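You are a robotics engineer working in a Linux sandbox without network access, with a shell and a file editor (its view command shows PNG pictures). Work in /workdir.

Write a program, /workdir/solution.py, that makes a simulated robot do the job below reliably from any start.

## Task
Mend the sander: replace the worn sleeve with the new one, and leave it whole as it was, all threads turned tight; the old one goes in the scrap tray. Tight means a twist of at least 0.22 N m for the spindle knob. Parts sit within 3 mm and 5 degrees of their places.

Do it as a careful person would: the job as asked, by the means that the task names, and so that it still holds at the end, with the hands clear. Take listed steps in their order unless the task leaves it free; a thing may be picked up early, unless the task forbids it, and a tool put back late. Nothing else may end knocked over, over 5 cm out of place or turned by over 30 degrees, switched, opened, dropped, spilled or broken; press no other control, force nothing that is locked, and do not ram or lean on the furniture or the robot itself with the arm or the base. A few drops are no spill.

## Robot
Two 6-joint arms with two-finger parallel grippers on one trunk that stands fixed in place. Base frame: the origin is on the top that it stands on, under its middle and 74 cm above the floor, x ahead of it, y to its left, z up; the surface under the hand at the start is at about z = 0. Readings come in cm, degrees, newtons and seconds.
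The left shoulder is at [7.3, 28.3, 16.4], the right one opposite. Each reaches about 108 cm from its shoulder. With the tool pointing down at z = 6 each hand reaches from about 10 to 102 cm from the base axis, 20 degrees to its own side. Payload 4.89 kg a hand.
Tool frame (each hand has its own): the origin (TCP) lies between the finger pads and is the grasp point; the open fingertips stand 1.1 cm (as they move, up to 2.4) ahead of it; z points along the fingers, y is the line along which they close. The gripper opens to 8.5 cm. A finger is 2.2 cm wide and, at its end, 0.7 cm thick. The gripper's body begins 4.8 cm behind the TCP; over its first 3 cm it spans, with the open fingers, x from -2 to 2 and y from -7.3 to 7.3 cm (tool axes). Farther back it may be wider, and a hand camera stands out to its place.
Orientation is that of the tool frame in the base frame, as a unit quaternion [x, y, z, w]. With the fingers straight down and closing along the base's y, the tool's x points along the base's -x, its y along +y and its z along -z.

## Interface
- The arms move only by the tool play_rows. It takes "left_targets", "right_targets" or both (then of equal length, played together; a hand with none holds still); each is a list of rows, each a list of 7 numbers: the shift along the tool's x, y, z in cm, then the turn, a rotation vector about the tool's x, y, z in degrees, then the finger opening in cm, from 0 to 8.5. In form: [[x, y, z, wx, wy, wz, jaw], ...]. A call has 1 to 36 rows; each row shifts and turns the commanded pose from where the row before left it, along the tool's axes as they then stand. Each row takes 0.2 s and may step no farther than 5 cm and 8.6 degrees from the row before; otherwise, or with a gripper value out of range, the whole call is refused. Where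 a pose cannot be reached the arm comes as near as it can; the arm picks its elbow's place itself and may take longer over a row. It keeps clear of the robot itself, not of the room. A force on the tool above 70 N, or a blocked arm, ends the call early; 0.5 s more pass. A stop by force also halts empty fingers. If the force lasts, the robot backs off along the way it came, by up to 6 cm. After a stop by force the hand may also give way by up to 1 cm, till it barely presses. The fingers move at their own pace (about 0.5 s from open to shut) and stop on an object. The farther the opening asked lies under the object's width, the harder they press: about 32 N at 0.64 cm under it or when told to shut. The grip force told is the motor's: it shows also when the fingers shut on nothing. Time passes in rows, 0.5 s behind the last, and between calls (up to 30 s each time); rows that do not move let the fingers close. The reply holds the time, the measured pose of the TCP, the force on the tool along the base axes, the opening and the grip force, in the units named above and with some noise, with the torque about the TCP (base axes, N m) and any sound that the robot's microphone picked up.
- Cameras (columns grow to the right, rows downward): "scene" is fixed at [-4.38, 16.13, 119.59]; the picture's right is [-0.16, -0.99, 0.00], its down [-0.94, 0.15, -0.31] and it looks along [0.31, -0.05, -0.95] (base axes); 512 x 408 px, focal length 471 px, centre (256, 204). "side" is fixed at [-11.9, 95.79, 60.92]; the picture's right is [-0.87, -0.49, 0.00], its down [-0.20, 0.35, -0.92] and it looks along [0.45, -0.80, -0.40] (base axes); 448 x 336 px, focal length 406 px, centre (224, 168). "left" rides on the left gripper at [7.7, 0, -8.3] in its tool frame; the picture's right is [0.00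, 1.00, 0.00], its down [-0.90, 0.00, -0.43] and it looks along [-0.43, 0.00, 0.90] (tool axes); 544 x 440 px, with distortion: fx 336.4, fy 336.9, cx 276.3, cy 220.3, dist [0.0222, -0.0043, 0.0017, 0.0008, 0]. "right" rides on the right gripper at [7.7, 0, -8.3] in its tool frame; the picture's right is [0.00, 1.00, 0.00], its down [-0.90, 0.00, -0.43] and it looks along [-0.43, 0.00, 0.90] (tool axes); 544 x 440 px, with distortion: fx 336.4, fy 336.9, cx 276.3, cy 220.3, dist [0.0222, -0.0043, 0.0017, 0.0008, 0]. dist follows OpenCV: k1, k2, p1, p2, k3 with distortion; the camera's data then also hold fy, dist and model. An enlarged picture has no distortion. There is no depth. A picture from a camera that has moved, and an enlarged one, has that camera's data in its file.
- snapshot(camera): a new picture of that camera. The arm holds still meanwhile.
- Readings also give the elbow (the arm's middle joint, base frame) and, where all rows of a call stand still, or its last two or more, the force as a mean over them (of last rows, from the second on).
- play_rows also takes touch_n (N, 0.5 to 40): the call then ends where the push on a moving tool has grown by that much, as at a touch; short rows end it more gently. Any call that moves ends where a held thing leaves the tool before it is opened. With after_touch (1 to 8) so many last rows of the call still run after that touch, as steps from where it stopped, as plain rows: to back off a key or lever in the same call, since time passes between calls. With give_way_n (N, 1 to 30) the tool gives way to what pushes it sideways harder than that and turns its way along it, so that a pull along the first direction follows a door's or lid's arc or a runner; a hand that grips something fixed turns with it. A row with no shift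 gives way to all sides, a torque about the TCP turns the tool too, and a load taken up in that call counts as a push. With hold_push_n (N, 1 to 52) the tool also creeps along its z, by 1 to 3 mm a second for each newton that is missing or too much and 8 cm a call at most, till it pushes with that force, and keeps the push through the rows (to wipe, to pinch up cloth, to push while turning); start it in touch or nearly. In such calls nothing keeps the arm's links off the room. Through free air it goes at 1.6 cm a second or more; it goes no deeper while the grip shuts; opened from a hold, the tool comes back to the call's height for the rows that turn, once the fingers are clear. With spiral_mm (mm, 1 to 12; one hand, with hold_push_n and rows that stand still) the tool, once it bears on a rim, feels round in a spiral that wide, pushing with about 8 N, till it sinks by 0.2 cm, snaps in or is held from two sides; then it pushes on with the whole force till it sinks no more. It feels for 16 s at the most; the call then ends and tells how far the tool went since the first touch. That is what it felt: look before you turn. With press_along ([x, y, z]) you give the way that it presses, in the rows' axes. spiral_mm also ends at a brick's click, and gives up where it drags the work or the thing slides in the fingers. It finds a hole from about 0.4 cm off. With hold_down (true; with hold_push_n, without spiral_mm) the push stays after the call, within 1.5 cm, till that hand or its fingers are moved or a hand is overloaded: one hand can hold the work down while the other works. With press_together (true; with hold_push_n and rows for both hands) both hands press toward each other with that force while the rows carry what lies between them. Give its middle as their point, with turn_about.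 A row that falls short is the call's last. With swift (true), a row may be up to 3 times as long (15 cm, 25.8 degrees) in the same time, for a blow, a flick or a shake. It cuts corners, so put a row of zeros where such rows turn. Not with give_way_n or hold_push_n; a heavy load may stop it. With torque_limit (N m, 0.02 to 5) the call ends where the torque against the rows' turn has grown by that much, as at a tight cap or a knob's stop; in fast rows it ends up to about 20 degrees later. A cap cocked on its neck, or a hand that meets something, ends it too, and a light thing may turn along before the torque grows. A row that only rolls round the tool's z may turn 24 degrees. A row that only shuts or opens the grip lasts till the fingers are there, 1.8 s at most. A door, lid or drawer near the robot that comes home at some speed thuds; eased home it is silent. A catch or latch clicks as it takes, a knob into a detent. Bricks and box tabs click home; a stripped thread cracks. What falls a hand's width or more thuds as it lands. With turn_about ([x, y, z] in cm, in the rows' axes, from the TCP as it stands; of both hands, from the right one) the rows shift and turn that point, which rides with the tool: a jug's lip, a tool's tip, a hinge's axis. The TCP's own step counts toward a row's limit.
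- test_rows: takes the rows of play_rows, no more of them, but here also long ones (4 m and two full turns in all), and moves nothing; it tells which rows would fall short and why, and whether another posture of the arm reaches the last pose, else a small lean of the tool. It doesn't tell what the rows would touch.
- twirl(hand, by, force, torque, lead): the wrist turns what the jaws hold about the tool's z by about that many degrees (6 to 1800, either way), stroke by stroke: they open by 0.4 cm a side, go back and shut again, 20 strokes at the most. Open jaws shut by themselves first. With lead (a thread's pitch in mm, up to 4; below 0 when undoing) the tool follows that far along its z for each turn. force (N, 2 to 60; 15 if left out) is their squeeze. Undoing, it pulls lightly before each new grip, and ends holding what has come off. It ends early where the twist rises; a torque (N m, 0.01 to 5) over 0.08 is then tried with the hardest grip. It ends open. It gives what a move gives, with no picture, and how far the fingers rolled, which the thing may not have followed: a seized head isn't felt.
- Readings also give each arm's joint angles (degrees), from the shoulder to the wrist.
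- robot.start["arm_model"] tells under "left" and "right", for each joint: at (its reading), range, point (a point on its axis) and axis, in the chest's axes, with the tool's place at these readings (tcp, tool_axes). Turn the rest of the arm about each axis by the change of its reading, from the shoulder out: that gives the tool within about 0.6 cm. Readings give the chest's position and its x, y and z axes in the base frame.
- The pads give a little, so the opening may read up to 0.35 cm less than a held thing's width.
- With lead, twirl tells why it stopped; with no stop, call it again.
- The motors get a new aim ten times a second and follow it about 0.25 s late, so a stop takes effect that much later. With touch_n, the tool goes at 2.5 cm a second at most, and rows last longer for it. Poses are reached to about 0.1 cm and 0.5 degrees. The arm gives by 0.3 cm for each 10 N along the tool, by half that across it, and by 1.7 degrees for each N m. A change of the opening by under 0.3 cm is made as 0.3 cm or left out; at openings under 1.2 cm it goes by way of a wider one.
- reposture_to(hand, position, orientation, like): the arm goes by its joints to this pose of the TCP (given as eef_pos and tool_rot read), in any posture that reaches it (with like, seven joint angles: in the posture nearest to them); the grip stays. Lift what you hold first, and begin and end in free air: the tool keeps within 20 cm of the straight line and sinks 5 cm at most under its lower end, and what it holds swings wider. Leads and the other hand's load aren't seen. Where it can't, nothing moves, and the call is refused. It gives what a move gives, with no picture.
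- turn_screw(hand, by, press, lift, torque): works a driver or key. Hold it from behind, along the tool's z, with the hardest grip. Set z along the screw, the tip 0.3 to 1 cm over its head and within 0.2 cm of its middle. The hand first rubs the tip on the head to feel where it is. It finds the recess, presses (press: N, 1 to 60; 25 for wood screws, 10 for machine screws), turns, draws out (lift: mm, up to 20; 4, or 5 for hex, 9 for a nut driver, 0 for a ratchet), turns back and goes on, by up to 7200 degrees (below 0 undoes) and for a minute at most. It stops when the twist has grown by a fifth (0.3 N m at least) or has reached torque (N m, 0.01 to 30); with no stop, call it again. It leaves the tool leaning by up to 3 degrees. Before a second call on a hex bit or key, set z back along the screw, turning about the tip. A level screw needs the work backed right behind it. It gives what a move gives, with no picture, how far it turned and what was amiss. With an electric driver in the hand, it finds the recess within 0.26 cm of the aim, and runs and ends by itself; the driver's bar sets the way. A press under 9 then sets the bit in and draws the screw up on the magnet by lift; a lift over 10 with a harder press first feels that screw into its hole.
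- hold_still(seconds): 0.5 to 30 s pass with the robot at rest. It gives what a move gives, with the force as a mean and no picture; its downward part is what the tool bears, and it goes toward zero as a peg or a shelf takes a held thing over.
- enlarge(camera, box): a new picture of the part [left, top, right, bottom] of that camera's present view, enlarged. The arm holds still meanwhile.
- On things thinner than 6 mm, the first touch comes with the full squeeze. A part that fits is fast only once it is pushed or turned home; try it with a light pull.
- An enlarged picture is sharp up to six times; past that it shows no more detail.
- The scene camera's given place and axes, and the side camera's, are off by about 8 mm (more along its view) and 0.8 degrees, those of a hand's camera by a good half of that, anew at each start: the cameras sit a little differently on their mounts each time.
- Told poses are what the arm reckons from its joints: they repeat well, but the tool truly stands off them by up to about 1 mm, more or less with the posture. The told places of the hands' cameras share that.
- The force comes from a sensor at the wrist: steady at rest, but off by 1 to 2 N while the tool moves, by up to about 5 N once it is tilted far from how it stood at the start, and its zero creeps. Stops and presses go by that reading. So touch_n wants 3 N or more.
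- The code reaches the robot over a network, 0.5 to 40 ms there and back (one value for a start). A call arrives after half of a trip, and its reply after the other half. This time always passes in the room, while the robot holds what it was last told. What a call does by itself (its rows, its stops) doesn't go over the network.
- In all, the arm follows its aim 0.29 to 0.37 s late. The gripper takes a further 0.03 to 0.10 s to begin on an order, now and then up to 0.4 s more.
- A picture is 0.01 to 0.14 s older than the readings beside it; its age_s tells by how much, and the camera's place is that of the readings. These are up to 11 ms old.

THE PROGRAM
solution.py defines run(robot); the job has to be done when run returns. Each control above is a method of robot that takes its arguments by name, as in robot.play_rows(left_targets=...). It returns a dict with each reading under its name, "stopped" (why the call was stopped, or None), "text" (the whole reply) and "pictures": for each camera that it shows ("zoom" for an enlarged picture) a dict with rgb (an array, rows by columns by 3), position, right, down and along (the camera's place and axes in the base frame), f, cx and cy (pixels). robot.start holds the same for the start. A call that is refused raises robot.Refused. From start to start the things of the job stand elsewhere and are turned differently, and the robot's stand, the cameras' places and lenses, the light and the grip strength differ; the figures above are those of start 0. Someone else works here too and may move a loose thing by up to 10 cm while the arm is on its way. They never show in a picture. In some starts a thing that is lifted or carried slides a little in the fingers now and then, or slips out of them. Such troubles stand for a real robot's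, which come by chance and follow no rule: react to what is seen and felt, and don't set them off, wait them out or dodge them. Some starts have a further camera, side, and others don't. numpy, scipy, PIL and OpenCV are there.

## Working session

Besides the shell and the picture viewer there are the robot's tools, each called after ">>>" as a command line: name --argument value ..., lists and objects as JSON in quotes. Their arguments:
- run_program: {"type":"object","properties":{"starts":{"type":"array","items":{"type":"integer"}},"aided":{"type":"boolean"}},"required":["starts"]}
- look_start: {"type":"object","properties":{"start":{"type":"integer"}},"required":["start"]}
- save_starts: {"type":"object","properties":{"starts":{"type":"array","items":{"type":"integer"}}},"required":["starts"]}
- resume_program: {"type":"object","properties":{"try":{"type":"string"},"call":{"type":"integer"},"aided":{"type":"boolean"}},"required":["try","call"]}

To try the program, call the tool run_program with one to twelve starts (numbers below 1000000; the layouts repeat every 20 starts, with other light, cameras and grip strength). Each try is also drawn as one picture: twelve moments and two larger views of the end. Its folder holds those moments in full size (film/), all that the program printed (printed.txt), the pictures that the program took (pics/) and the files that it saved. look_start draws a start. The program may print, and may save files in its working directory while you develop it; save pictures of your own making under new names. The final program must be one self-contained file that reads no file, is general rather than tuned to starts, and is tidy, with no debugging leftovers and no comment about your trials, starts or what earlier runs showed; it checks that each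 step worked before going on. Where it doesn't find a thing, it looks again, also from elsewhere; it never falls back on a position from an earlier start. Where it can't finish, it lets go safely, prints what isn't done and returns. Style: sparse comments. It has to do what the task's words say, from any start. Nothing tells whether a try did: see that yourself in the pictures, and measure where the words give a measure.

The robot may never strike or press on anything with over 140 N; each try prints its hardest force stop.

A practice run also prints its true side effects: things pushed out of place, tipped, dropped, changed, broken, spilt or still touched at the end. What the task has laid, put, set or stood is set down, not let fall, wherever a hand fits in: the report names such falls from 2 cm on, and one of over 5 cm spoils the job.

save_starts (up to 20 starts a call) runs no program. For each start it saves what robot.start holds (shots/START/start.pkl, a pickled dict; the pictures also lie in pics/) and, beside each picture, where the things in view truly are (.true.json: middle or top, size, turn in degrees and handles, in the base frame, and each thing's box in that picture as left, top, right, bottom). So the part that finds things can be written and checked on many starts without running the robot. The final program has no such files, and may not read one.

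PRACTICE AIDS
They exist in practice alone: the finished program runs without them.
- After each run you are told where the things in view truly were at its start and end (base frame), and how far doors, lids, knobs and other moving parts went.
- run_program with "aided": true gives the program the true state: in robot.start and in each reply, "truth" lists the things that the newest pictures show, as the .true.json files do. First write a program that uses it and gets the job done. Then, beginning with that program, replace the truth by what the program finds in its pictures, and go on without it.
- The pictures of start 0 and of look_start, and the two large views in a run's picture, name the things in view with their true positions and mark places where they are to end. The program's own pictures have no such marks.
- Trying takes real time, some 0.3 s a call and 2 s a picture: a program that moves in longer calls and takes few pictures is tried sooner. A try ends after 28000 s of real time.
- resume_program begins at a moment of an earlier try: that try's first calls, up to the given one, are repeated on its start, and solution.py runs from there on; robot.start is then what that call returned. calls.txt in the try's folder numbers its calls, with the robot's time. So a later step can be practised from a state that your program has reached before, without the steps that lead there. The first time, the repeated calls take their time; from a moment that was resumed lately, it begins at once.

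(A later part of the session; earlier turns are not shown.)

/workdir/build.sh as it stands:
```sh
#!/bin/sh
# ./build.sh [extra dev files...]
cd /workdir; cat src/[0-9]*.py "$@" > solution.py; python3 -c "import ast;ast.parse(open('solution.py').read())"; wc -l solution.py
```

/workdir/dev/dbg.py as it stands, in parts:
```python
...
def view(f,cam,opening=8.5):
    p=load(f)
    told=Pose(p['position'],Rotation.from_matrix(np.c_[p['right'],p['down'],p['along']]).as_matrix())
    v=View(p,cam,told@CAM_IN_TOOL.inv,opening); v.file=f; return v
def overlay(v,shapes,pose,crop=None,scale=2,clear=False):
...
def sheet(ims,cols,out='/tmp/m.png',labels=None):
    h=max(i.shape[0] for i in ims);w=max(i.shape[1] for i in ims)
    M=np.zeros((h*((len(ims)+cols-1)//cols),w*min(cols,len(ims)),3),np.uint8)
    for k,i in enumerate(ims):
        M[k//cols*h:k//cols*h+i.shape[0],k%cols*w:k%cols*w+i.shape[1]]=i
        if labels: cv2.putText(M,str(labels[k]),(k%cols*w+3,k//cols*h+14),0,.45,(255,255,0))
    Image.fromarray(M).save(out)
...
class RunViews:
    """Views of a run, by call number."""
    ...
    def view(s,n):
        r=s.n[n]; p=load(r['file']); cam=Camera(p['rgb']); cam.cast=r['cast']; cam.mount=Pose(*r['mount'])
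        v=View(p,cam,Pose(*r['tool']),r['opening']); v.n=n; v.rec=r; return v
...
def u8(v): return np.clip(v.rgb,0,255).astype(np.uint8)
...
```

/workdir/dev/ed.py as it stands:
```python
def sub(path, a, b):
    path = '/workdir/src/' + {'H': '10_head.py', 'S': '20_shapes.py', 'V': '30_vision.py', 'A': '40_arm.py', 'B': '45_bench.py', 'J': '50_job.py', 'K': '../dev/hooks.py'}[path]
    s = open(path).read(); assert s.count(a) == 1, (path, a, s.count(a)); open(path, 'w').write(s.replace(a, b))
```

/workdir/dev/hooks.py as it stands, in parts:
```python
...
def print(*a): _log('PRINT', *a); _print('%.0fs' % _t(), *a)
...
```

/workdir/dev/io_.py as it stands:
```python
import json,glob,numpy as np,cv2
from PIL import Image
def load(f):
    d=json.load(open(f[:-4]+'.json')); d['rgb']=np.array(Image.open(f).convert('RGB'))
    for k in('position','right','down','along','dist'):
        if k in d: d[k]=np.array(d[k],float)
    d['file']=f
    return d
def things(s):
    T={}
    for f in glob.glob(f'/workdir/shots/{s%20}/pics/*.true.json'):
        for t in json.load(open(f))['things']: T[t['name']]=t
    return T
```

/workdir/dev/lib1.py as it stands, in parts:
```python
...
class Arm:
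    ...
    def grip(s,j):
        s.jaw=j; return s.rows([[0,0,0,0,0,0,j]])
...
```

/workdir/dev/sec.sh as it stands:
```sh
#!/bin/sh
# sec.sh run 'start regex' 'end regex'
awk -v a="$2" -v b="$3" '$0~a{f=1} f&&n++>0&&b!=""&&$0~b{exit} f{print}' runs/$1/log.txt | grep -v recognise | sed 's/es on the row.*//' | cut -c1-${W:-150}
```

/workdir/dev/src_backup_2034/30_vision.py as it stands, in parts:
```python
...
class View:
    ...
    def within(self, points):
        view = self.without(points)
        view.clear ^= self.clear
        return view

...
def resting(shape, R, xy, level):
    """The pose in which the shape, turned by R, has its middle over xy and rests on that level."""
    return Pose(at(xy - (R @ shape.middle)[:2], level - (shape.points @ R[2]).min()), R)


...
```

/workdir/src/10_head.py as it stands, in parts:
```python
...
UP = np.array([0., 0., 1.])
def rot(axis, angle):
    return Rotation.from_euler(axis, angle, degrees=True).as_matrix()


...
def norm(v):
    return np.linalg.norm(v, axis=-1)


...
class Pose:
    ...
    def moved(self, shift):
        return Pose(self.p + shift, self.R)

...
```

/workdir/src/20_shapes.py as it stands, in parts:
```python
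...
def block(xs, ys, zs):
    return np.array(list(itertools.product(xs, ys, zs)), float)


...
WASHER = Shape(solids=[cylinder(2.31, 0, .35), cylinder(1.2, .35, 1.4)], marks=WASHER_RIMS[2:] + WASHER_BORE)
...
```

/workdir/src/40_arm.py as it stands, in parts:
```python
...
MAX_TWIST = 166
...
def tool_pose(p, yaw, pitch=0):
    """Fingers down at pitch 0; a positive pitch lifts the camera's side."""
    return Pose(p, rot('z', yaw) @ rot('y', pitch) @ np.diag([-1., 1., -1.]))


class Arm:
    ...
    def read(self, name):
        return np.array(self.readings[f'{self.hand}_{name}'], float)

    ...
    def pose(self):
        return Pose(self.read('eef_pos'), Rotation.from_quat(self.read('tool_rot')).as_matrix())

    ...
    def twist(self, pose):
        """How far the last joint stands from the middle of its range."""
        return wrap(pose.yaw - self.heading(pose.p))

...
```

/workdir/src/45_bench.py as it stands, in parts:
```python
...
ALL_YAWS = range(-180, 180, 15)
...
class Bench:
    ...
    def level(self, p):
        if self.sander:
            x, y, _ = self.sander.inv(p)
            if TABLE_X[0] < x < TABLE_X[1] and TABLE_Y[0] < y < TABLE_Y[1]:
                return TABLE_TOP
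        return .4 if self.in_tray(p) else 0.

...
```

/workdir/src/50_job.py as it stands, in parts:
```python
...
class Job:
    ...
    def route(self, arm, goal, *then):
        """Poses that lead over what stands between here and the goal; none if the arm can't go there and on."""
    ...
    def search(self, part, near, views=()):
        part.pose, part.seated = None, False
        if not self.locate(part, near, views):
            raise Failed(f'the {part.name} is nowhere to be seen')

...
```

>>> run_program --starts '[3,4,5,6,7,8]' --aided true

```text
start 3: the program ran to its end; ended at 142 s after 160 calls; force stops 0; side effects: none; picture: runs/021_start3/film.png
truly, at the start (base frame, cm): new sleeve middle [40.6, -38.6, 3.8], turned -49.0 degrees; collar washer middle [33.2, -4.0, 19.7], turned -90.0 degrees; spindle guard middle [35.9, -4.0, 19.0], turned -90.0 degrees; spindle knob middle [33.2, -4.0, 21.6], turned -90.0 degrees; worn sleeve middle [33.2, -4.0, 15.2], turned -90.0 degrees; scrap top [35.2, 21.0, 0.4], turned -87.0 degrees; scrap tray middle [35.2, 21.0, 1.5], turned -87.0 degrees
truly, at the end (base frame, cm): new sleeve middle [40.6, -38.6, 3.8], turned -49.0 degrees; collar washer middle [33.2, -4.0, 19.7], turned -90.0 degrees; spindle guard middle [55.8, -1.5, 7.8], turned -165.0 degrees; spindle knob middle [33.2, -4.0, 21.6], turned -90.0 degrees; worn sleeve middle [33.2, -4.0, 15.2], turned -90.0 degrees; scrap top [35.2, 21.0, 0.4], turned -87.0 degrees
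72s guard: injected drop at [53. -5.  9.]; trying again
    guard true ([64.9, -14.8, 3.4], 103) found (array([ 64.5, -12.5,   4.5]), 77) 
115s guard: it does not stand on the surface; trying again
126s guard: it does not stand on the surface; trying again
126s guard: the right arm has no way there; trying again
126s guard: the right arm has no way there; trying again
126s guard: the right arm has no way there; trying again
126s guard: the right arm has no way there; trying again
126s guard: the right arm has no way there; trying again
126s guard: the right arm has no way there; trying again
126s guard: the right arm has no way there; trying again
126s Not done: take the guard off and what follows (the guard could not be handled).

start 4: the program ran to its end; ended at 895 s after 823 calls; force stops 0; side effects: none; picture: runs/021_start4/film.png
truly, at the start (base frame, cm): new sleeve middle [42.9, -13.5, 3.8], turned 4.0 degrees; collar washer middle [33.2, 11.0, 19.7], turned -90.0 degrees; spindle guard middle [35.9, 11.0, 19.0], turned -90.0 degrees; spindle knob middle [33.2, 11.0, 21.6], turned -90.0 degrees; worn sleeve middle [33.2, 11.0, 15.2], turned -90.0 degrees; scrap top [35.2, 36.0, 0.4], turned -87.0 degrees; leaflet middle [64.4, 37.5, 13.3], turned -94.0 degrees
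truly, at the end (base frame, cm): new sleeve middle [33.2, 11.0, 15.2], turned 33.0 degrees; collar washer middle [33.2, 11.0, 19.7], turned 36.0 degrees; spindle guard middle [33.1, -30.0, 7.8], turned -105.0 degrees; spindle knob middle [33.2, 11.0, 21.6], turned 65.0 degrees; worn sleeve middle [35.3, 36.0, 4.2], turned -49.0 degrees; scrap top [35.2, 36.0, 0.4], turned -87.0 degrees
326s new sleeve: injected drop at [ 43. -14.   9.]; trying again
565s guard: injected drop at [31. -5. 13.]; trying again
    guard true ([27.4, -18.3, 3.9], 78) found (array([ 27.4, -18.4,   4. ]), 78) 
892s Not done: fit the guard and what follows (the guard could not be handled).

start 5: the program ran to its end; ended at 983 s after 913 calls; force stops 0; side effects: none; picture: runs/021_start5/film.png
truly, at the start (base frame, cm): new sleeve middle [38.8, -45.2, 3.8], turned -10.0 degrees; collar washer middle [28.2, -9.0, 19.7], turned -90.0 degrees; spindle guard middle [30.9, -9.0, 19.0], turned -90.0 degrees; spindle knob middle [28.2, -9.0, 21.6], turned -90.0 degrees; worn sleeve middle [28.2, -9.0, 15.2], turned -90.0 degrees; scrap top [30.2, 16.0, 0.4], turned -87.0 degrees; wood stain tin middle [63.7, -58.0, 5.9], turned -54.0 degrees
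truly, at the end (base frame, cm): new sleeve middle [28.2, -9.1, 15.2], turned 52.0 degrees; collar washer middle [28.2, -8.9, 19.7], turned -51.0 degrees; spindle guard middle [30.9, -9.0, 19.0], turned -90.0 degrees; spindle knob middle [28.2, -9.0, 21.6], turned 86.0 degrees; worn sleeve middle [30.8, 16.3, 2.6], turned 145.0 degrees; scrap top [31.0, 16.2, 0.4], turned -83.0 degrees
188s knob: injected drop at [26. -3. 23.]; trying again
    knob true ([22.7, 6.2, 1.6], 90) found (array([22.8,  6.1,  1.9]), 87) 
585s worn sleeve: injected drop at [30. 15.  9.]; trying again
    worn sleeve true ([30.6, 17.7, 2.6], 90) found (array([30.7, 17.8,  2.5]), 89) 
    worn sleeve true ([30.8, 16.3, 2.6], 90) found (array([32. , 18.1,  2.4]), 87) 
717s knob: it has moved; trying again
    knob true ([36.5, -30.2, 1.6], 90) found (array([ 36.6, -30.2,   1.7]), 90) 
977s The sander is mended.

start 6: the program ran to its end; ended at 375 s after 378 calls; force stops 0; side effects: none; picture: runs/021_start6/film.png
truly, at the start (base frame, cm): new sleeve middle [43.3, -22.9, 3.8], turned -113.0 degrees; collar washer middle [33.2, -4.0, 19.7], turned -90.0 degrees; spindle guard middle [35.9, -4.0, 19.0], turned -90.0 degrees; spindle knob middle [33.2, -4.0, 21.6], turned -90.0 degrees; worn sleeve middle [33.2, -4.0, 15.2], turned -90.0 degrees; scrap top [35.2, 21.0, 0.4], turned -87.0 degrees
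truly, at the end (base frame, cm): new sleeve middle [43.3, -22.9, 3.8], turned -113.0 degrees; collar washer middle [33.2, -4.0, 19.7], turned -90.0 degrees; spindle guard middle [65.0, -17.0, 7.8], turned -90.0 degrees; spindle knob middle [33.2, -4.0, 21.6], turned -90.0 degrees; worn sleeve middle [33.2, -4.0, 15.2], turned -90.0 degrees; scrap top [35.2, 21.0, 0.4], turned -87.0 degrees
71s guard: injected drop at [53. -5.  3.]; trying again
    guard true ([53.7, 1.4, 3.6], 90) found (array([53.7,  1.4,  3.6]), 91) 
    guard true ([60.0, -6.0, 3.6], 90) found (array([60. , -6.1,  3.7]), 90) 
370s Not done: take the guard off and what follows (the guard could not be handled).

start 7: the program ran to its end; ended at 696 s after 764 calls; force stops 0; side effects: none; picture: runs/021_start7/film.png
truly, at the start (base frame, cm): new sleeve middle [28.6, -15.8, 3.8], turned 172.0 degrees; collar washer middle [33.2, 1.0, 19.7], turned -90.0 degrees; spindle guard middle [35.9, 1.0, 19.0], turned -90.0 degrees; spindle knob middle [33.2, 1.0, 21.6], turned -90.0 degrees; worn sleeve middle [33.2, 1.0, 15.2], turned -90.0 degrees; scrap top [35.2, 26.0, 0.4], turned -87.0 degrees; leaflet middle [62.1, 36.8, 13.3], turned -75.0 degrees; scrap tray middle [35.2, 26.0, 1.5], turned -87.0 degrees
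truly, at the end (base frame, cm): new sleeve middle [33.1, 1.0, 15.2], turned -176.0 degrees; collar washer middle [33.2, 0.9, 19.7], turned 80.0 degrees; spindle guard middle [36.0, 1.1, 19.0], turned -90.0 degrees; spindle knob middle [33.2, 1.0, 21.6], turned 116.0 degrees; worn sleeve middle [35.2, 26.0, 4.2], turned -40.0 degrees
270s worn sleeve: injected drop at [34.  9. 17.]; trying again
332s new sleeve: injected drop at [ 29. -16.  10.]; trying again
408s washer: it slipped out of the fingers; trying again
    washer true None found (array([ 14.8, -13.6,   0.8]), 176) 
    washer true ([18.9, -16.3, 0.7], 180) found (array([ 18.8, -16.2,   0.7]), 180) 
690s The sander is mended.

start 8: the program ran to its end; ended at 758 s after 713 calls; force stops 0; side effects: none; picture: runs/021_start8/film.png
truly, at the start (base frame, cm): new sleeve middle [29.9, -18.4, 3.8], turned -45.0 degrees; collar washer middle [23.2, 1.0, 19.7], turned -90.0 degrees; spindle guard middle [25.9, 1.0, 19.0], turned -90.0 degrees; spindle knob middle [23.2, 1.0, 21.6], turned -90.0 degrees; worn sleeve middle [23.2, 1.0, 15.2], turned -90.0 degrees; scrap top [25.2, 26.0, 0.4], turned -87.0 degrees; leaflet middle [51.3, 30.4, 13.3], turned -80.0 degrees; wood stain tin middle [58.7, -48.0, 5.9], turned -54.0 degrees
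truly, at the end (base frame, cm): new sleeve middle [23.2, 1.0, 15.2], turned -25.0 degrees; collar washer middle [23.3, 0.9, 19.7], turned 55.0 degrees; spindle guard middle [25.9, 1.0, 19.0], turned -91.0 degrees; spindle knob middle [23.2, 1.0, 21.6], turned 74.0 degrees; worn sleeve middle [25.1, 26.0, 4.2], turned -48.0 degrees; leaflet middle [51.3, 30.4, 13.3], turned -80.0 degrees
220s washer: injected drop at [ 36. -18.   9.]; trying again
279s washer: it has moved; trying again
298s washer: it has moved; trying again
315s washer: it has moved; trying again
334s washer: it has moved; trying again
352s washer: it has moved; trying again
372s washer: it has moved; trying again
392s washer: the fingers are empty; trying again
508s new sleeve: it slipped out of the fingers; trying again
753s The sander is mended.
```

```bash
cd /workdir && f() { W=150 dev/sec.sh $1 "$2" "$3" | grep -v '   #[0-9]* [lr] n' | grep -v 'cannot' ; }; f 021_start3 'DROP' '' | grep -v 'inspect.*sup 0.[0-3]' | head -32; echo; f 021_start4 'DROP guard' '' | grep -v 'fit ' | grep -v 'None$' | head -14; echo; f 021_start8 'DROP washer' 'fingers are empty' | grep -v 'fit examine.*sup 0.[0-4]' | head -12
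```

```text
  72.0 DROP guard at [55.6  -6.02 24.57]
  72.0 PRINT guard: injected drop at [53. -5.  9.]; trying again
  74.5 > search guard [55.99 -6.09 16.68] 
  74.5 > examine guard [55.99 -6.09  7.79]
  82.1   fit examine spindle guard v72 sup 0.59 [ 66.47 -20.49  -0.09] y-76.2 t76.7 d [-0.16 -0.31  0.25] ERR [-0.15  1.05  0.93] tilt 103
  82.1   fit examine spindle guard v72 sup 0.48 [ 66.51 -20.81   7.67] y104.3 t99.1 d [-0.04 -0.45 -0.11] ERR [-0.14  1.04  0.37] tilt 103
  82.1   fit examine spindle guard v72 sup 0.71 [ 66.17 -19.31   0.13] y-76.0 t77.3 d [-0.17  0.41  0.47] ERR [-0.44  2.28  1.09] tilt 103
  82.1   fit examine spindle guard v72 sup 0.50 [ 66.52 -20.87   7.7 ] y104.2 t98.6 d [-0.04 -0.4  -0.08] ERR [-0.12  1.01  0.45] tilt 103
  82.1 < examine True
  82.1   roomiest right guard 20 map 2 yaw -76 pitch -24 twist -91 crowd 0.0
  82.1 > take right guard [ 64.48 -12.62   5.26] y-75.9 t156.0 pitch -24
  94.3   fit confirm spindle guard v81 sup 0.65 [ 66.05 -19.4    0.26] y-76.3 t77.0 d [-0.12 -0.1   0.14] ERR [-0.51  2.17  1.26] tilt 103
  97.7   fit confirm spindle guard v84 sup 0.54 [ 66.15 -19.37   0.25] y-75.7 t77.0 d [ 0.09  0.03 -0.01] ERR [-0.49  2.18  1.24] tilt 103
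  99.5   fit inspect spindle guard v86 sup 0.54 [ 66.14 -19.41   0.21] y-75.6 t77.0 d [-0.01 -0.04 -0.03] ERR [-0.51  2.14  1.21] tilt 103
  99.5   fit inspect spindle guard v86 sup 0.55 [ 66.07 -19.28  -0.39] y-75.8 t76.9 d [-0.07  0.09 -0.23] ERR [-0.55  2.27  0.61] tilt 103
  99.5   fit inspect spindle guard v86 sup 0.49 [ 66.16 -19.38   0.11] y-75.6 t75.4 d [ 0.01 -0.01 -0.54] ERR [-0.51  2.04  1.29] tilt 103
  99.5   fit inspect spindle guard v86 sup 0.55 [ 66.07 -19.28  -0.39] y-75.8 t76.9 d [-0.07  0.09  0.17] ERR [-0.55  2.27  0.61] tilt 103
  99.5   fit inspect spindle guard v86 sup 0.50 [ 66.14 -19.48   0.52] y-75.7 t76.9 d [-0.01 -0.11 -0.53] ERR [-0.5   2.07  1.52] tilt 103
  99.5   fit inspect spindle guard v86 sup 0.56 [ 66.07 -19.28  -0.39] y-75.8 t76.9 d [-0.08  0.09  0.57] ERR [-0.56  2.27  0.61] tilt 103
  99.5   fit inspect spindle guard v86 sup 0.56 [ 66.07 -19.28  -0.39] y-75.8 t76.9 d [-0.08  0.09  0.97] ERR [-0.55  2.27  0.61] tilt 103
  99.5   fit inspect spindle guard v86 sup 0.43 [ 66.19 -19.67   1.35] y-75.7 t76.8 d [ 0.04 -0.3  -0.1 ] ERR [-0.45  1.88  2.36] tilt 103
 101.0   fit inspect spindle guard v88 sup 0.54 [ 66.1  -19.45   2.14] y-75.7 t76.9 d [0.03 0.04 0.02] ERR [-0.54  2.19  1.25] tilt 103
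 101.0   fit inspect spindle guard v88 sup 0.54 [ 66.01 -19.32   1.53] y-76.0 t76.9 d [-0.06  0.16 -0.18] ERR [-0.59  2.33  0.64] tilt 103
 101.0   fit inspect spindle guard v88 sup 0.49 [ 66.03 -19.47   2.15] y-76.0 t75.7 d [-0.05  0.02 -0.36] ERR [-0.51  2.11  1.4 ] tilt 103
 101.0   fit inspect spindle guard v88 sup 0.54 [ 66.01 -19.32   1.53] y-76.0 t76.9 d [-0.06  0.16  0.22] ERR [-0.59  2.33  0.64] tilt 103
 101.0   fit inspect spindle guard v88 sup 0.50 [ 66.11 -19.52   2.42] y-75.7 t76.8 d [ 0.04 -0.03 -0.49] ERR [-0.52  2.12  1.55] tilt 103
 101.0   fit inspect spindle guard v88 sup 0.52 [ 66.01 -19.33   1.53] y-76.0 t76.9 d [-0.07  0.16  0.62] ERR [-0.59  2.33  0.64] tilt 103
 101.0   fit inspect spindle guard v88 sup 0.54 [ 66.02 -19.32   1.53] y-76.0 t76.9 d [-0.06  0.17  1.02] ERR [-0.58  2.33  0.64] tilt 103
 101.0   fit inspect spindle guard v88 sup 0.50 [ 66.17 -19.75   3.48] y-75.7 t76.6 d [ 0.1  -0.26  0.17] ERR [-0.46  1.87  2.63] tilt 103
 101.0 > free_place right
 101.0 < free_place [ 64.   -10.29   0.  ] y-90.0 t0.0
 101.0 > set_down right [ 64.   -10.29   0.  ] y-90.0 t0.0 pitch -180

 565.1 DROP guard at [33.57 -5.7  29.09]
 565.1 PRINT guard: injected drop at [31. -5. 13.]; trying again
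 568.0 > search guard [34.09 -5.83 21.13] 
 568.0 > examine guard [34.09 -5.83  7.79]
 575.6 < examine False
 580.4 > examine guard [ 27.4  -18.41   3.93]
 587.5 < examine True
 587.5   roomiest right guard 20 map 16 yaw 29 pitch -12 twist 6 crowd 0.0
 587.5 > take right guard [ 27.57 -18.29   4.8 ] y29.3 t168.0 pitch -12
 610.6 > free_place right
 610.6 < free_place [ 16.38 -16.7    0.  ] y15.0 t0.0
 610.6 > set_down right [ 16.38 -16.7    0.  ] y15.0 t0.0 pitch 180
 623.2 > search guard [ 19.03 -16.02   7.8 ] 
 623.2 > examine guard [ 19.03 -16.02   7.79]

 220.4 DROP washer at [ 36.28 -17.87  11.63]
 220.4 PRINT washer: injected drop at [ 36. -18.   9.]; trying again
 223.1 > search washer [ 36.26 -17.89   9.68] 
 223.1 > examine washer [ 36.26 -17.89   0.7 ]
 227.6   fit examine collar washer v202 sup 0.82 [ 34.44 -15.35  -0.08] y2.2 t0.0 d [-0.08 -0.08 -0.08] ERR [-0.07  0.05 -0.08] tilt 0
 227.6   fit examine collar washer v202 sup 0.69 [ 34.42 -15.35   0.49] y2.2 t175.1 d [ 0.31 -0.08 -0.91] ERR [-0.13  0.01 -0.91] tilt 0
 227.6   fit examine collar washer v202 sup 0.81 [ 34.44 -15.35  -0.08] y2.2 t0.1 d [-0.07  0.13 -0.08] ERR [-0.07  0.05 -0.08] tilt 0
 227.6   fit examine collar washer v202 sup 0.69 [ 34.42 -15.35   0.49] y2.3 t175.1 d [-0.09  0.13 -0.91] ERR [-0.13  0.01 -0.91] tilt 0
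 227.6 < examine True
 227.6 > search new sleeve [ 29.93 -18.45   3.83] 
 227.6 > examine new sleeve [ 29.93 -18.45   3.8 ]
 234.2   fit examine new sleeve v210 sup 0.93 [ 29.89 -18.4   -0.06] y1.7 t0.3 d [-0.01  0.21 -0.06] ERR [ 0.01 -0.   -0.06] tilt 0
```

```bash
cd /workdir && f() { W=140 dev/sec.sh $1 "$2" "$3" | grep -v '   #[0-9]* [lr] n' | grep -v 'cannot' ; }; f 021_start4 '623.2 > examine' '' | grep -v 'fit \(inspect\|examine.*sup 0.[0-7]\)' | grep -v 'None$' | head -14; echo; f 021_start8 '234.2   fit examine new' 'has moved' | grep -v 'fit examine' | head -12; python3 - <<'EOF'
exec(open('dev/dbg.py').read())
R=RunViews('021_start3'); ims=[];L=[]
for n in [r['n'] for r in R.recs if 70<r['n']<90 and 'file' in r][:4]:
    v=R.view(n); ims.append(cv2.resize(u8(v),None,fx=.6,fy=.6)); L.append(n)
R=RunViews('021_start8')
for n in [r['n'] for r in R.recs if 212<r['n']<260 and 'file' in r and r['fits'] and r['fits'][0][1]=='confirm'][:4]:
    v=R.view(n); ims.append(cv2.resize(overlay(v,[WASHER],Pose(*v.rec['fits'][0][3]),scale=1),(326,264))); L.append(n)
sheet(ims,4,labels=L)
EOF
```

```text
 623.2 > examine guard [ 19.03 -16.02   7.79]
 632.1   fit examine spindle guard v548 sup 0.97 [ 16.41 -16.71  -0.02] y15.1 t0.3 d [-0.05  0.01 -0.02] ERR [ 0.05  0.02 -0.05] tilt 0
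 632.1   fit examine spindle guard v548 sup 0.96 [ 16.4  -16.7   -0.03] y15.1 t0.3 d [ 0.44 -0.18 -0.03] ERR [ 0.05  0.02 -0.05] tilt 0
 632.1   fit examine spindle guard v548 sup 0.97 [ 16.4  -16.72  -0.02] y15.2 t0.3 d [ 0.18  0.38 -0.02] ERR [ 0.05  0.02 -0.05] tilt 0
 632.1   fit examine spindle guard v548 sup 0.98 [ 16.39 -16.67  -0.03] y14.9 t0.3 d [ 0.59 -0.7  -0.03] ERR [ 0.05  0.03 -0.06] tilt 0
 632.1 < examine True
 632.1   roomiest right guard 36 map 19 yaw 15 pitch 0 twist -21 crowd 0.0
 632.1 > take right guard [ 18.59 -16.1   15.76] y14.9 t180.0 pitch 0
 639.2   fit confirm spindle guard v557 sup 0.97 [ 16.43 -16.68  -0.01] y14.8 t0.1 d [ 0.04 -0.01  0.02] ERR [ 0.04  0.   -0.02] tilt 0
 643.7   fit confirm spindle guard v561 sup 0.92 [ 16.43 -16.73   0.  ] y14.8 t0.2 d [ 0.   -0.05  0.01] ERR [ 0.03 -0.02 -0.01] tilt 0
 646.3 > free_place right
 646.3 < free_place [ 16.38 -16.7    0.  ] y15.0 t0.0
 646.3 > set_down right [ 16.38 -16.7    0.  ] y15.0 t0.0 pitch 180
 656.3 > search guard [ 19.01 -16.03   7.81] 

 234.2 < examine True
 234.2   roomiest right washer 24 map 5 None
 234.2   roomiest right washer 432 map 6 yaw -15 pitch 48 twist -37 crowd 16.6
 234.2 > take right washer [ 35.8  -15.71   2.7 ] y-15.0 t132.0 pitch 48
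 242.6   fit confirm collar washer v218 sup 0.84 [ 34.42 -15.35  -0.08] y2.1 t0.1 d [-0.01 -0.01  0.  ] ERR [-0.08  0.05 -0.08] tilt 0
 246.8   fit confirm collar washer v222 sup 0.92 [ 34.51 -15.41  -0.04] y2.1 t0.1 d [ 0.09 -0.05  0.03] ERR [ 0.01 -0.01 -0.04] tilt 0
 247.9   fit inspect collar washer v224 sup 0.89 [ 34.5  -15.3   -0.04] y2.0 t0.1 d [-0.01  0.1   0.01] ERR [ 0.   -0.   -0.04] tilt 0
 249.0   fit inspect collar washer v226 sup 0.88 [ 34.46 -15.31   1.91] y2.0 t0.1 d [-0.04 -0.02 -0.05] ERR [ 0.06 -0.01 -0.09] tilt 0
 249.0 > free_place right
 249.0 < free_place [ 37. -20.   0.] y-15.0 t0.0
 249.0 > set_down right [ 37. -20.   0.] y-15.0 t0.0 pitch 180
 253.6   fit inspect collar washer v232 sup 0.84 [ 37.01 -19.96   3.01] y-14.8 t0.0 d [0.03 0.   0.  ] ERR [ 0.01  0.04 -0.09] tilt 0
```

View /tmp/m.png

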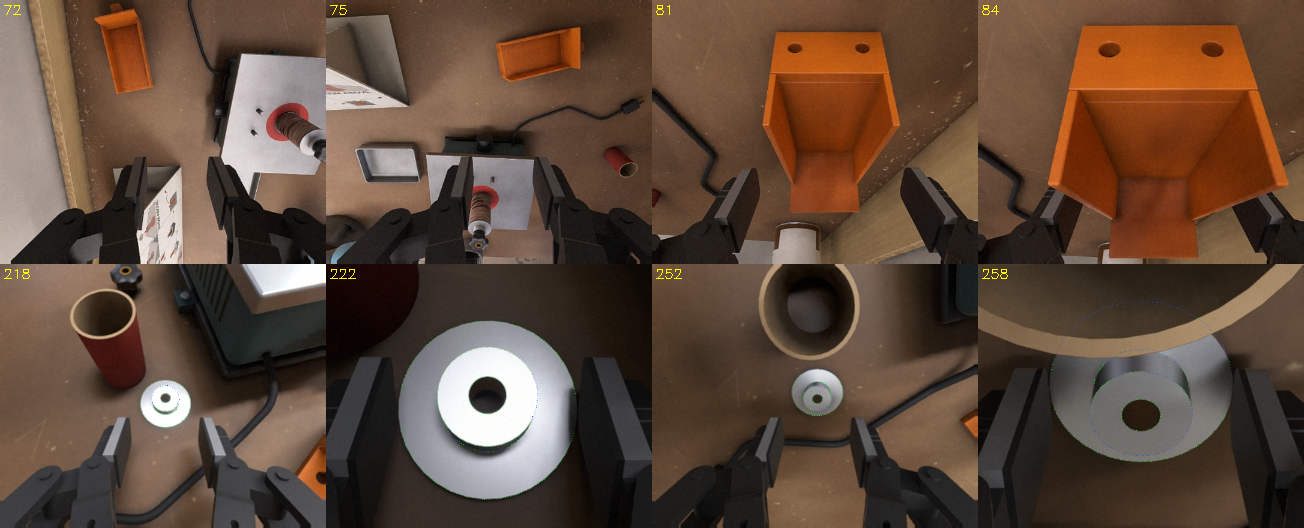

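```bash
cd /workdir && W=120 dev/sec.sh 021_start6 'DROP' '' | grep '> take\|< free_place\|roomiest' | head -12; PYTHONPATH=dev python3 - <<'EOF'
from ed import sub
sub('J', "around = view.within(point + block(*[(-span, span)] * 3))", "around = view.within(point + block(*[(2 - 2 * span, 2 * span - 2)] * 3))")
sub('J', '''        """Poses of the tool that rest the held part on that level."""
        return [resting(arm.held.whole, rot('z', yaw) @ attitude, xy, level) @ arm.grip.inv for yaw in ALL_YAWS]
''', '''        """Poses of the tool that rest the held part on that level, so turned that it can be taken from above."""
        poses = (resting(arm.held.whole, rot('z', yaw) @ attitude, xy, level) for yaw in ALL_YAWS)
        return [pose @ arm.grip.inv for pose in poses if arm.held.is_round or pose.tilt > 12
                or abs(arm.twist(tool_pose(pose.p, pose.yaw + 180))) < MAX_TWIST - 20]
''')
sub('J', "cost += np.maximum(bench.xy[..., 0] - bench.back + (29 if part.small or part.askew else 18), 0)",
         "cost += 2 * np.maximum(bench.xy[..., 0] - bench.back + (25 if part.small or part.askew else 18), 0)")
sub('J', "if self.route(arm, pose @ Pose(-5 * UP), pose):", "if self.route(arm, pose.moved(3 * UP) if arm.held else pose @ Pose(-5 * UP), pose):")
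sub('A', '''+ [[0, 0, -4.8, 2.2], [7.7, 0, -7, 2.7], [0, 0, -9, 4], [0, 0, -18, 5.5]])''',
         '''+ [[0, 0, -4.8, 2.2], [4.5, 0, -4, 1.2], [7.7, 0, -7, 2.7], [0, 0, -9, 4], [0, 0, -18, 5.5]])''')
sub('A', '"""Fingertips, hand and wrist at that pose as level discs: x, y, lowest z, radius."""', '"""Fingertips, hand, line of sight and wrist at that pose as level discs: x, y, lowest z, radius."""')
EOF
./build.sh dev/hooks.py dev/x_slip.py
```

```text
  81.7   roomiest right guard 33 map 2 yaw -42 pitch 6 twist -72 crowd 3.8
  81.7 > take right guard [53.79  0.97  7.11] y-41.7 t174.0 pitch 6
 100.8 < free_place [ 64.   -13.21   3.58] y-1.8 t89.4
 122.2   roomiest right guard 33 map 4 yaw -42 pitch -24 twist -64 crowd 0.1
 122.2 > take right guard [59.78 -6.25  7.11] y-41.9 t156.0 pitch -24
 136.1 < free_place [57.38 -6.7   0.  ] y15.0 t0.0
 157.8   roomiest right guard 1 map 6 None
 157.8   roomiest right guard 36 map 7 yaw 15 pitch 0 twist -7 crowd 0.0
 157.8 > take right guard [59.54 -6.15 15.84] y15.2 t180.0 pitch 0
 175.0 < free_place [57.38 -6.7   0.  ] y15.0 t0.0
 190.7   roomiest right guard 1 map 9 None
 190.7   roomiest right guard 36 map 10 yaw 15 pitch 0 twist -7 crowd 0.0
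1572 solution.py
```

>>> run_program --starts '[3,4,6,9,10,11,12,13,14,15,16,17]' --aided true

```text
start 3: the program ran to its end; ended at 984 s after 900 calls; force stops 0; side effects: none; picture: runs/022_start3/film.png
truly, at the start (base frame, cm): new sleeve middle [40.6, -38.6, 3.8], turned -49.0 degrees; collar washer middle [33.2, -4.0, 19.7], turned -90.0 degrees; spindle guard middle [35.9, -4.0, 19.0], turned -90.0 degrees; spindle knob middle [33.2, -4.0, 21.6], turned -90.0 degrees; worn sleeve middle [33.2, -4.0, 15.2], turned -90.0 degrees; scrap top [35.2, 21.0, 0.4], turned -87.0 degrees; scrap tray middle [35.2, 21.0, 1.5], turned -87.0 degrees
truly, at the end (base frame, cm): new sleeve middle [33.3, -4.0, 15.2], turned -4.0 degrees; collar washer middle [33.2, -4.1, 19.7], turned -111.0 degrees; spindle guard middle [35.9, -4.0, 19.0], turned -90.0 degrees; spindle knob middle [33.2, -4.0, 21.6], turned -96.0 degrees; worn sleeve middle [35.2, 21.0, 4.2], turned -14.0 degrees
70s guard: injected drop at [53. -5.  9.]; trying again
398s knob: injected drop at [ 30. -14.  16.]; trying again
    knob true ([37.7, -22.4, 1.2], 180) found (array([ 66.6, -49.7,   1.8]), 88) 
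657s knob: it has moved; trying again
    knob true ([37.7, -22.4, 1.2], 180) found (array([ 37.7, -22.5,   1.2]), 178) 
    knob true ([37.6, -32.1, 1.6], 90) found (array([ 37.7, -32.1,   1.7]), 92) 
979s The sander is mended.

start 4: the program ran to its end; ended at 608 s after 518 calls; force stops 0; side effects: none; picture: runs/022_start4/film.png
truly, at the start (base frame, cm): new sleeve middle [42.9, -13.5, 3.8], turned 4.0 degrees; collar washer middle [33.2, 11.0, 19.7], turned -90.0 degrees; spindle guard middle [35.9, 11.0, 19.0], turned -90.0 degrees; spindle knob middle [33.2, 11.0, 21.6], turned -90.0 degrees; worn sleeve middle [33.2, 11.0, 15.2], turned -90.0 degrees; scrap top [35.2, 36.0, 0.4], turned -87.0 degrees; leaflet middle [64.4, 37.5, 13.3], turned -94.0 degrees
truly, at the end (base frame, cm): new sleeve middle [33.3, 11.0, 15.2], turned 35.0 degrees; collar washer middle [33.2, 11.1, 19.7], turned 36.0 degrees; spindle guard middle [35.9, 11.1, 19.0], turned -90.0 degrees; spindle knob middle [33.2, 11.0, 21.6], turned 68.0 degrees; worn sleeve middle [35.2, 36.1, 4.2], turned -49.0 degrees; scrap top [35.2, 36.0, 0.4], turned -87.0 degrees
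319s new sleeve: injected drop at [ 43. -14.   9.]; trying again
564s guard: injected drop at [31. -6. 13.]; trying again
602s The sander is mended.

start 6: the program ran to its end; ended at 694 s after 783 calls; force stops 0; side effects: none; picture: runs/022_start6/film.png
truly, at the start (base frame, cm): new sleeve middle [43.3, -22.9, 3.8], turned -113.0 degrees; collar washer middle [33.2, -4.0, 19.7], turned -90.0 degrees; spindle guard middle [35.9, -4.0, 19.0], turned -90.0 degrees; spindle knob middle [33.2, -4.0, 21.6], turned -90.0 degrees; worn sleeve middle [33.2, -4.0, 15.2], turned -90.0 degrees; scrap top [35.2, 21.0, 0.4], turned -87.0 degrees
truly, at the end (base frame, cm): new sleeve middle [33.3, -4.0, 15.2], turned -85.0 degrees; collar washer middle [33.3, -4.0, 19.7], turned -156.0 degrees; spindle guard middle [35.9, -3.9, 19.0], turned -90.0 degrees; spindle knob middle [33.2, -4.0, 21.6], turned -90.0 degrees; worn sleeve middle [35.2, 21.0, 4.2], turned 15.0 degrees
217s washer: injected drop at [ 34. -12.  19.]; trying again
240s washer: it slipped out of the fingers; trying again
428s knob: injected drop at [ 30. -24.   9.]; trying again
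    knob true ([28.6, -26.0, 1.6], 90) found (array([ 28.6, -25.9,   1.7]), 90) 
482s knob: it has moved; trying again
689s The sander is mended.

start 9: the program ran to its end; ended at 664 s after 671 calls; force stops 0; side effects: none; picture: runs/022_start9/film.png
truly, at the start (base frame, cm): new sleeve middle [14.5, -22.1, 3.8], turned 126.0 degrees; collar washer middle [23.2, -4.0, 19.7], turned -90.0 degrees; spindle guard middle [25.9, -4.0, 19.0], turned -90.0 degrees; spindle knob middle [23.2, -4.0, 21.6], turned -90.0 degrees; worn sleeve middle [23.2, -4.0, 15.2], turned -90.0 degrees; scrap top [25.2, 21.0, 0.4], turned -87.0 degrees; leaflet middle [46.4, 27.5, 13.3], turned -92.0 degrees; wood stain tin middle [58.7, -53.0, 5.9], turned -54.0 degrees
truly, at the end (base frame, cm): new sleeve middle [23.2, -4.1, 15.2], turned 145.0 degrees; collar washer middle [23.2, -4.0, 19.7], turned -110.0 degrees; spindle guard middle [25.9, -4.0, 19.0], turned -90.0 degrees; spindle knob middle [23.2, -4.0, 21.6], turned -107.0 degrees; worn sleeve middle [25.2, 21.0, 4.2], turned -46.0 degrees; leaflet middle [46.4, 27.5, 13.3], turned -92.0 degrees
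190s knob: injected drop at [ 28. -23.   3.]; trying again
    knob true ([33.6, -20.8, 1.5], 63) found (array([ 33.6, -21. ,   1.7]), 63) 
    knob true ([32.2, -28.7, 1.6], 90) found (array([ 32.1, -28.7,   1.7]), 90) 
395s worn sleeve: injected drop at [25. 14. 11.]; trying again
659s The sander is mended.

start 10: the program ran to its end; ended at 618 s after 642 calls; force stops 0; side effects: none; picture: runs/022_start10/film.png
truly, at the start (base frame, cm): new sleeve middle [39.1, -28.4, 3.8], turned 163.0 degrees; collar washer middle [28.2, -4.0, 19.7], turned -90.0 degrees; spindle guard middle [30.9, -4.0, 19.0], turned -90.0 degrees; spindle knob middle [28.2, -4.0, 21.6], turned -90.0 degrees; worn sleeve middle [28.2, -4.0, 15.2], turned -90.0 degrees; scrap top [30.2, 21.0, 0.4], turned -87.0 degrees
truly, at the end (base frame, cm): new sleeve middle [28.2, -4.0, 15.2], turned -151.0 degrees; collar washer middle [28.2, -4.0, 19.7], turned -131.0 degrees; spindle guard middle [30.9, -3.9, 19.0], turned -90.0 degrees; spindle knob middle [28.2, -4.0, 21.6], turned 55.0 degrees; worn sleeve middle [30.2, 21.0, 4.2], turned -56.0 degrees; scrap top [30.2, 21.0, 0.4], turned -87.0 degrees; leaflet middle [55.1, 33.9, 13.3], turned -86.0 degrees
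69s guard: injected drop at [43. -5. 13.]; trying again
416s washer: injected drop at [ 29. -13.  18.]; trying again
612s The sander is mended.

start 11: the program ran to its end; ended at 391 s after 391 calls; force stops 0; side effects: none; picture: runs/022_start11/film.png
truly, at the start (base frame, cm): new sleeve middle [30.1, -21.1, 3.8], turned -37.0 degrees; collar washer middle [23.2, -4.0, 19.7], turned -90.0 degrees; spindle guard middle [25.9, -4.0, 19.0], turned -90.0 degrees; spindle knob middle [23.2, -4.0, 21.6], turned -90.0 degrees; worn sleeve middle [23.2, -4.0, 15.2], turned -90.0 degrees; scrap top [25.2, 21.0, 0.4], turned -87.0 degrees
truly, at the end (base frame, cm): new sleeve middle [30.1, -21.1, 3.8], turned -37.0 degrees; collar washer middle [23.2, -4.0, 19.7], turned -90.0 degrees; spindle guard middle [45.9, -6.0, 7.8], turned -105.0 degrees; spindle knob middle [64.7, -28.1, 1.2], turned 127.0 degrees; worn sleeve middle [23.2, -4.0, 15.2], turned -90.0 degrees; scrap top [25.2, 21.0, 0.4], turned -87.0 degrees; wood stain tin middle [58.7, -53.0, 5.9], turned -54.0 degrees
196s knob: injected drop at [ 27. -10.  21.]; trying again
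    knob true ([64.7, -28.1, 1.2], 180) found (array([ 64.8, -28.2,   1.3]), 178) 
376s knob: the hands find no way to it; trying again
    knob true ([64.7, -28.1, 1.2], 180) found (array([ 64.9, -28.1,   1.2]), 176) 
388s knob: the left arm has no way there; trying again
388s knob: the left arm has no way there; trying again
388s knob: the left arm has no way there; trying again
388s knob: the left arm has no way there; trying again
388s knob: the left arm has no way there; trying again
388s knob: the left arm has no way there; trying again
388s knob: the left arm has no way there; trying again
388s knob: the left arm has no way there; trying again
388s Not done: take the knob off and what follows (the knob could not be handled).

start 12: the program ran to its end; ended at 604 s after 534 calls; force stops 0; side effects: none; picture: runs/022_start12/film.png
truly, at the start (base frame, cm): new sleeve middle [17.7, -19.1, 3.8], turned -76.0 degrees; collar washer middle [23.2, 1.0, 19.7], turned -90.0 degrees; spindle guard middle [25.9, 1.0, 19.0], turned -90.0 degrees; spindle knob middle [23.2, 1.0, 21.6], turned -90.0 degrees; worn sleeve middle [23.2, 1.0, 15.2], turned -90.0 degrees; scrap top [25.2, 26.0, 0.4], turned -87.0 degrees; leaflet middle [47.6, 35.9, 13.3], turned -81.0 degrees
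truly, at the end (base frame, cm): new sleeve middle [23.2, 0.9, 15.2], turned -61.0 degrees; collar washer middle [23.2, 1.0, 19.7], turned -124.0 degrees; spindle guard middle [25.9, 1.1, 19.0], turned -90.0 degrees; spindle knob middle [23.2, 1.0, 21.6], turned 103.0 degrees; worn sleeve middle [25.2, 26.0, 4.2], turned -42.0 degrees; scrap top [25.2, 26.0, 0.4], turned -87.0 degrees; leaflet middle [47.6, 35.9, 13.3], turned -81.0 degrees
197s knob: injected drop at [ 29. -14.  13.]; trying again
393s washer: injected drop at [ 36. -18.   9.]; trying again
599s The sander is mended.

start 13: the program ran to its end; ended at 435 s after 391 calls; force stops 0; side effects: none; picture: runs/022_start13/film.png
truly, at the start (base frame, cm): new sleeve middle [19.8, -20.7, 3.8], turned -130.0 degrees; collar washer middle [28.2, 6.0, 19.7], turned -90.0 degrees; spindle guard middle [30.9, 6.0, 19.0], turned -90.0 degrees; spindle knob middle [28.2, 6.0, 21.6], turned -90.0 degrees; worn sleeve middle [28.2, 6.0, 15.2], turned -90.0 degrees; scrap top [30.2, 31.0, 0.4], turned -87.0 degrees
truly, at the end (base frame, cm): new sleeve middle [28.2, 6.0, 15.2], turned -99.0 degrees; collar washer middle [28.2, 6.0, 19.7], turned 175.0 degrees; spindle guard middle [50.1, 4.9, 7.8], turned -105.0 degrees; spindle knob middle [23.1, -7.7, 1.6], turned 110.0 degrees; worn sleeve middle [30.2, 31.0, 4.2], turned -42.0 degrees; scrap top [30.2, 31.0, 0.4], turned -87.0 degrees; leaflet middle [54.7, 45.0, 13.3], turned -86.0 degrees
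366s knob: injected drop at [33. -8. 13.]; trying again
    knob true ([23.3, -7.7, 1.6], 90) found (array([23.3, -7.6,  1.7]), 88) 
418s Not done: fit the knob and what follows (there is no room on the bench for the knob).

start 14: the program ran to its end; ended at 574 s after 525 calls; force stops 0; side effects: none; picture: runs/022_start14/film.png
truly, at the start (base frame, cm): new sleeve middle [19.2, -14.2, 3.8], turned 52.0 degrees; collar washer middle [33.2, -4.0, 19.7], turned -90.0 degrees; spindle guard middle [35.9, -4.0, 19.0], turned -90.0 degrees; spindle knob middle [33.2, -4.0, 21.6], turned -90.0 degrees; worn sleeve middle [33.2, -4.0, 15.2], turned -90.0 degrees; scrap top [35.2, 21.0, 0.4], turned -87.0 degrees
truly, at the end (base frame, cm): new sleeve middle [33.2, -4.1, 15.2], turned 48.0 degrees; collar washer middle [33.3, -4.0, 19.7], turned -84.0 degrees; spindle guard middle [36.0, -4.1, 19.0], turned -90.0 degrees; spindle knob middle [33.2, -4.0, 21.6], turned 71.0 degrees; worn sleeve middle [35.3, 21.1, 4.2], turned 45.0 degrees; scrap top [35.2, 21.0, 0.4], turned -87.0 degrees; leaflet middle [54.0, 33.0, 13.3], turned -93.0 degrees
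207s washer: injected drop at [ 38. -12.  13.]; trying again
229s washer: something is in the fingers' way; trying again
347s new sleeve: injected drop at [ 23. -12.  13.]; trying again
568s The sander is mended.

start 15: the program ran to its end; ended at 1032 s after 886 calls; force stops 0; side effects: none; picture: runs/022_start15/film.png
truly, at the start (base frame, cm): new sleeve middle [27.2, -11.9, 3.8], turned 53.0 degrees; collar washer middle [23.2, 6.0, 19.7], turned -90.0 degrees; spindle guard middle [25.9, 6.0, 19.0], turned -90.0 degrees; worn sleeve middle [23.2, 6.0, 15.2], turned -90.0 degrees; scrap top [25.2, 31.0, 0.4], turned -87.0 degrees; leaflet middle [44.1, 43.1, 13.3], turned -85.0 degrees
truly, at the end (base frame, cm): new sleeve middle [23.2, 6.0, 15.2], turned 71.0 degrees; collar washer middle [23.2, 6.0, 19.7], turned -101.0 degrees; spindle guard middle [26.0, 5.9, 19.0], turned -90.0 degrees; spindle knob middle [23.2, 6.0, 21.6], turned 40.0 degrees; worn sleeve middle [25.1, 31.0, 4.2], turned -48.0 degrees; leaflet middle [44.1, 43.1, 13.3], turned -85.0 degrees
180s knob: injected drop at [23.  3. 24.]; trying again
473s knob: injected drop at [37. -8. 13.]; trying again
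    knob true ([51.5, -6.5, 1.2], 180) found (array([51.6, -6.4,  1.3]), 178) 
    knob true ([30.8, -15.9, 1.6], 90) found (array([ 30.8, -15.8,   1.7]), 90) 
1026s The sander is mended.

start 16: the program ran to its end; ended at 621 s after 577 calls; force stops 0; side effects: none; picture: runs/022_start16/film.png
truly, at the start (base frame, cm): new sleeve middle [33.7, -15.1, 3.8], turned 127.0 degrees; collar washer middle [28.2, 6.0, 19.7], turned -90.0 degrees; spindle guard middle [30.9, 6.0, 19.0], turned -90.0 degrees; spindle knob middle [28.2, 6.0, 21.6], turned -90.0 degrees; worn sleeve middle [28.2, 6.0, 15.2], turned -90.0 degrees; scrap top [30.2, 31.0, 0.4], turned -87.0 degrees; leaflet middle [57.5, 44.8, 13.3], turned -77.0 degrees
truly, at the end (base frame, cm): new sleeve middle [28.3, 6.0, 15.2], turned 153.0 degrees; collar washer middle [28.2, 6.0, 19.7], turned 109.0 degrees; spindle guard middle [31.0, 6.0, 19.0], turned -90.0 degrees; spindle knob middle [28.2, 6.0, 21.6], turned 109.0 degrees; worn sleeve middle [30.2, 31.0, 4.2], turned -41.0 degrees; leaflet middle [57.5, 44.8, 13.3], turned -77.0 degrees
209s washer: injected drop at [ 40. -12.   9.]; trying again
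514s guard: injected drop at [41.  5. 13.]; trying again
    guard true ([50.8, -10.7, 3.5], 102) found (array([ 50.7, -10.7,   3.5]), 102) 
616s The sander is mended.

start 17: the program ran to its end; ended at 595 s after 521 calls; force stops 0; side effects: none; picture: runs/022_start17/film.png
truly, at the start (base frame, cm): new sleeve middle [29.3, -18.2, 3.8], turned 18.0 degrees; collar washer middle [28.2, 11.0, 19.7], turned -90.0 degrees; spindle guard middle [30.9, 11.0, 19.0], turned -90.0 degrees; spindle knob middle [28.2, 11.0, 21.6], turned -90.0 degrees; worn sleeve middle [28.2, 11.0, 15.2], turned -90.0 degrees; scrap top [30.2, 36.0, 0.4], turned -87.0 degrees; leaflet middle [55.3, 45.3, 13.3], turned -106.0 degrees; scrap tray middle [30.2, 36.0, 1.5], turned -87.0 degrees
truly, at the end (base frame, cm): new sleeve middle [28.2, 10.9, 15.2], turned 33.0 degrees; collar washer middle [28.3, 11.0, 19.7], turned -90.0 degrees; spindle guard middle [30.9, 11.0, 19.0], turned -90.0 degrees; spindle knob middle [28.2, 11.0, 21.6], turned 100.0 degrees; worn sleeve middle [30.2, 36.0, 4.2], turned -57.0 degrees; scrap top [30.2, 36.0, 0.4], turned -87.0 degrees; leaflet middle [55.3, 45.3, 13.3], turned -106.0 degrees
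277s worn sleeve: injected drop at [29. 20. 14.]; trying again
331s new sleeve: it has moved; trying again
554s guard: injected drop at [46.  6. 12.]; trying again
589s The sander is mended.
```

```bash
cd /workdir && W=190 dev/sec.sh 022_start11 'hands find no way' '' | grep -v 'fit ' | tail -14 | head -7; echo; W=190 dev/sec.sh 022_start13 '> take right knob .2' '' | grep -v 'fit inspect' | awk 'NR<3 || /cannot/&&c++<4 || !/cannot/&&!/#/'| head -14; python3 - <<'EOF'
import re,glob
import numpy as np
res={}
for f in glob.glob('runs/02[012]*/log.txt'):
    best=None
    for l in open(f):
        m=re.search(r'fit examine (.*?) v\d+ sup ([\d.]+).*?(ERR \[(.*?)\])?( tilt \d+)?$',l.strip())
        if m:
            e=np.linalg.norm([float(x) for x in m.group(4).split()]) if m.group(4) else 99
            if best is None or float(m.group(2))>best[1]: best=(m.group(1),float(m.group(2)),e)
        if '< examine' in l and best:
            res.setdefault((best[0],best[2]<1.0),[]).append(best[1]); best=None
for k in sorted(res): 
    a=np.sort(res[k]); print(k,len(a),a[:8] if k[1] else a[-8:])
EOF
```

```text
 388.0    #382 cannot left hand would fall short: row 1, 2, 3 (row 1: joint 3 at its end (1 is at the shoulder); short by 8.3 cm and 0.0 degrees; another posture of the arm reaches the last 
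 388.0 PRINT knob: the left arm has no way there; trying again
 388.0    #383 cannot left hand would fall short: row 1, 2, 3 (row 1: joint 3 at its end (1 is at the shoulder); short by 3.7 cm and 0.0 degrees; another posture of the arm reaches the last 
 388.0    #384 cannot left hand would fall short: row 1 (row 1: joint 3 at its end (1 is at the shoulder); short by 3.1 cm and 0.0 degrees; another posture of the arm reaches the last pose)
 388.0    #385 cannot left hand would fall short: row 1, 2, 3 (row 1: joint 3 at its end (1 is at the shoulder); short by 8.3 cm and 0.0 degrees; another posture of the arm reaches the last 
 388.0 PRINT knob: the left arm has no way there; trying again
 388.0    #386 cannot left hand would fall short: row 1, 2, 3 (row 1: joint 3 at its end (1 is at the shoulder); short by 3.7 cm and 0.0 degrees; another posture of the arm reaches the last 

  88.9 > take right knob [28.15  6.07 23.6 ] y-115.4 t180.0 pitch 0
  90.4    #91 r n1  p[28.16, 6.12, 32.96] F[0.0, -0.2, -0.1] M-0.010 op5.4 g0.1  
  98.9 > draw_off right
  98.9 > unscrew right
 180.7 > free_place right
 180.7 < free_place [ 35. -14.   0.] y-120.0 t0.0
 180.7 > set_down right [ 35. -14.   0.] y-120.0 t0.0 pitch 180
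 194.1   fit confirm spindle knob v168 sup 1.00 [ 34.98 -14.     0.02] y-120.0 t0.2 d [-0.02 -0.01 -0.  ] ERR [-0.02  0.1  -0.01] tilt 0
 194.1   roomiest right washer 24 map 3 yaw 120 pitch 0 twist 69 crowd 21.2
 194.1 > take right washer [28.15  6.07 21.9 ] y120.0 t180.0 pitch 0
 207.6 > draw_off right
 210.5 > free_place right
 210.5 < free_place [ 42. -15.   0.] y-135.0 t0.0
 210.5 > set_down right [ 42. -15.   0.] y-135.0 t0.0 pitch -180
('collar washer', np.False_) 20 [0.24 0.24 0.25 0.26 0.28 0.29 0.31 0.75]
('collar washer', np.True_) 24 [0.31 0.55 0.58 0.6  0.66 0.67 0.67 0.69]
('new sleeve', np.True_) 40 [0.74 0.8  0.82 0.85 0.87 0.91 0.91 0.92]
('spindle guard', np.False_) 2 [0.24 0.71]
('spindle guard', np.True_) 31 [0.86 0.9  0.94 0.94 0.95 0.96 0.96 0.96]
('spindle knob', np.False_) 66 [0.39 0.39 0.4  0.41 0.41 0.41 0.41 0.45]
('spindle knob', np.True_) 31 [0.43 0.44 0.45 0.45 0.46 0.49 0.49 0.52]
('worn sleeve', np.False_) 1 [0.61]
('worn sleeve', np.True_) 4 [0.73 0.73 0.8  0.9 ]
```

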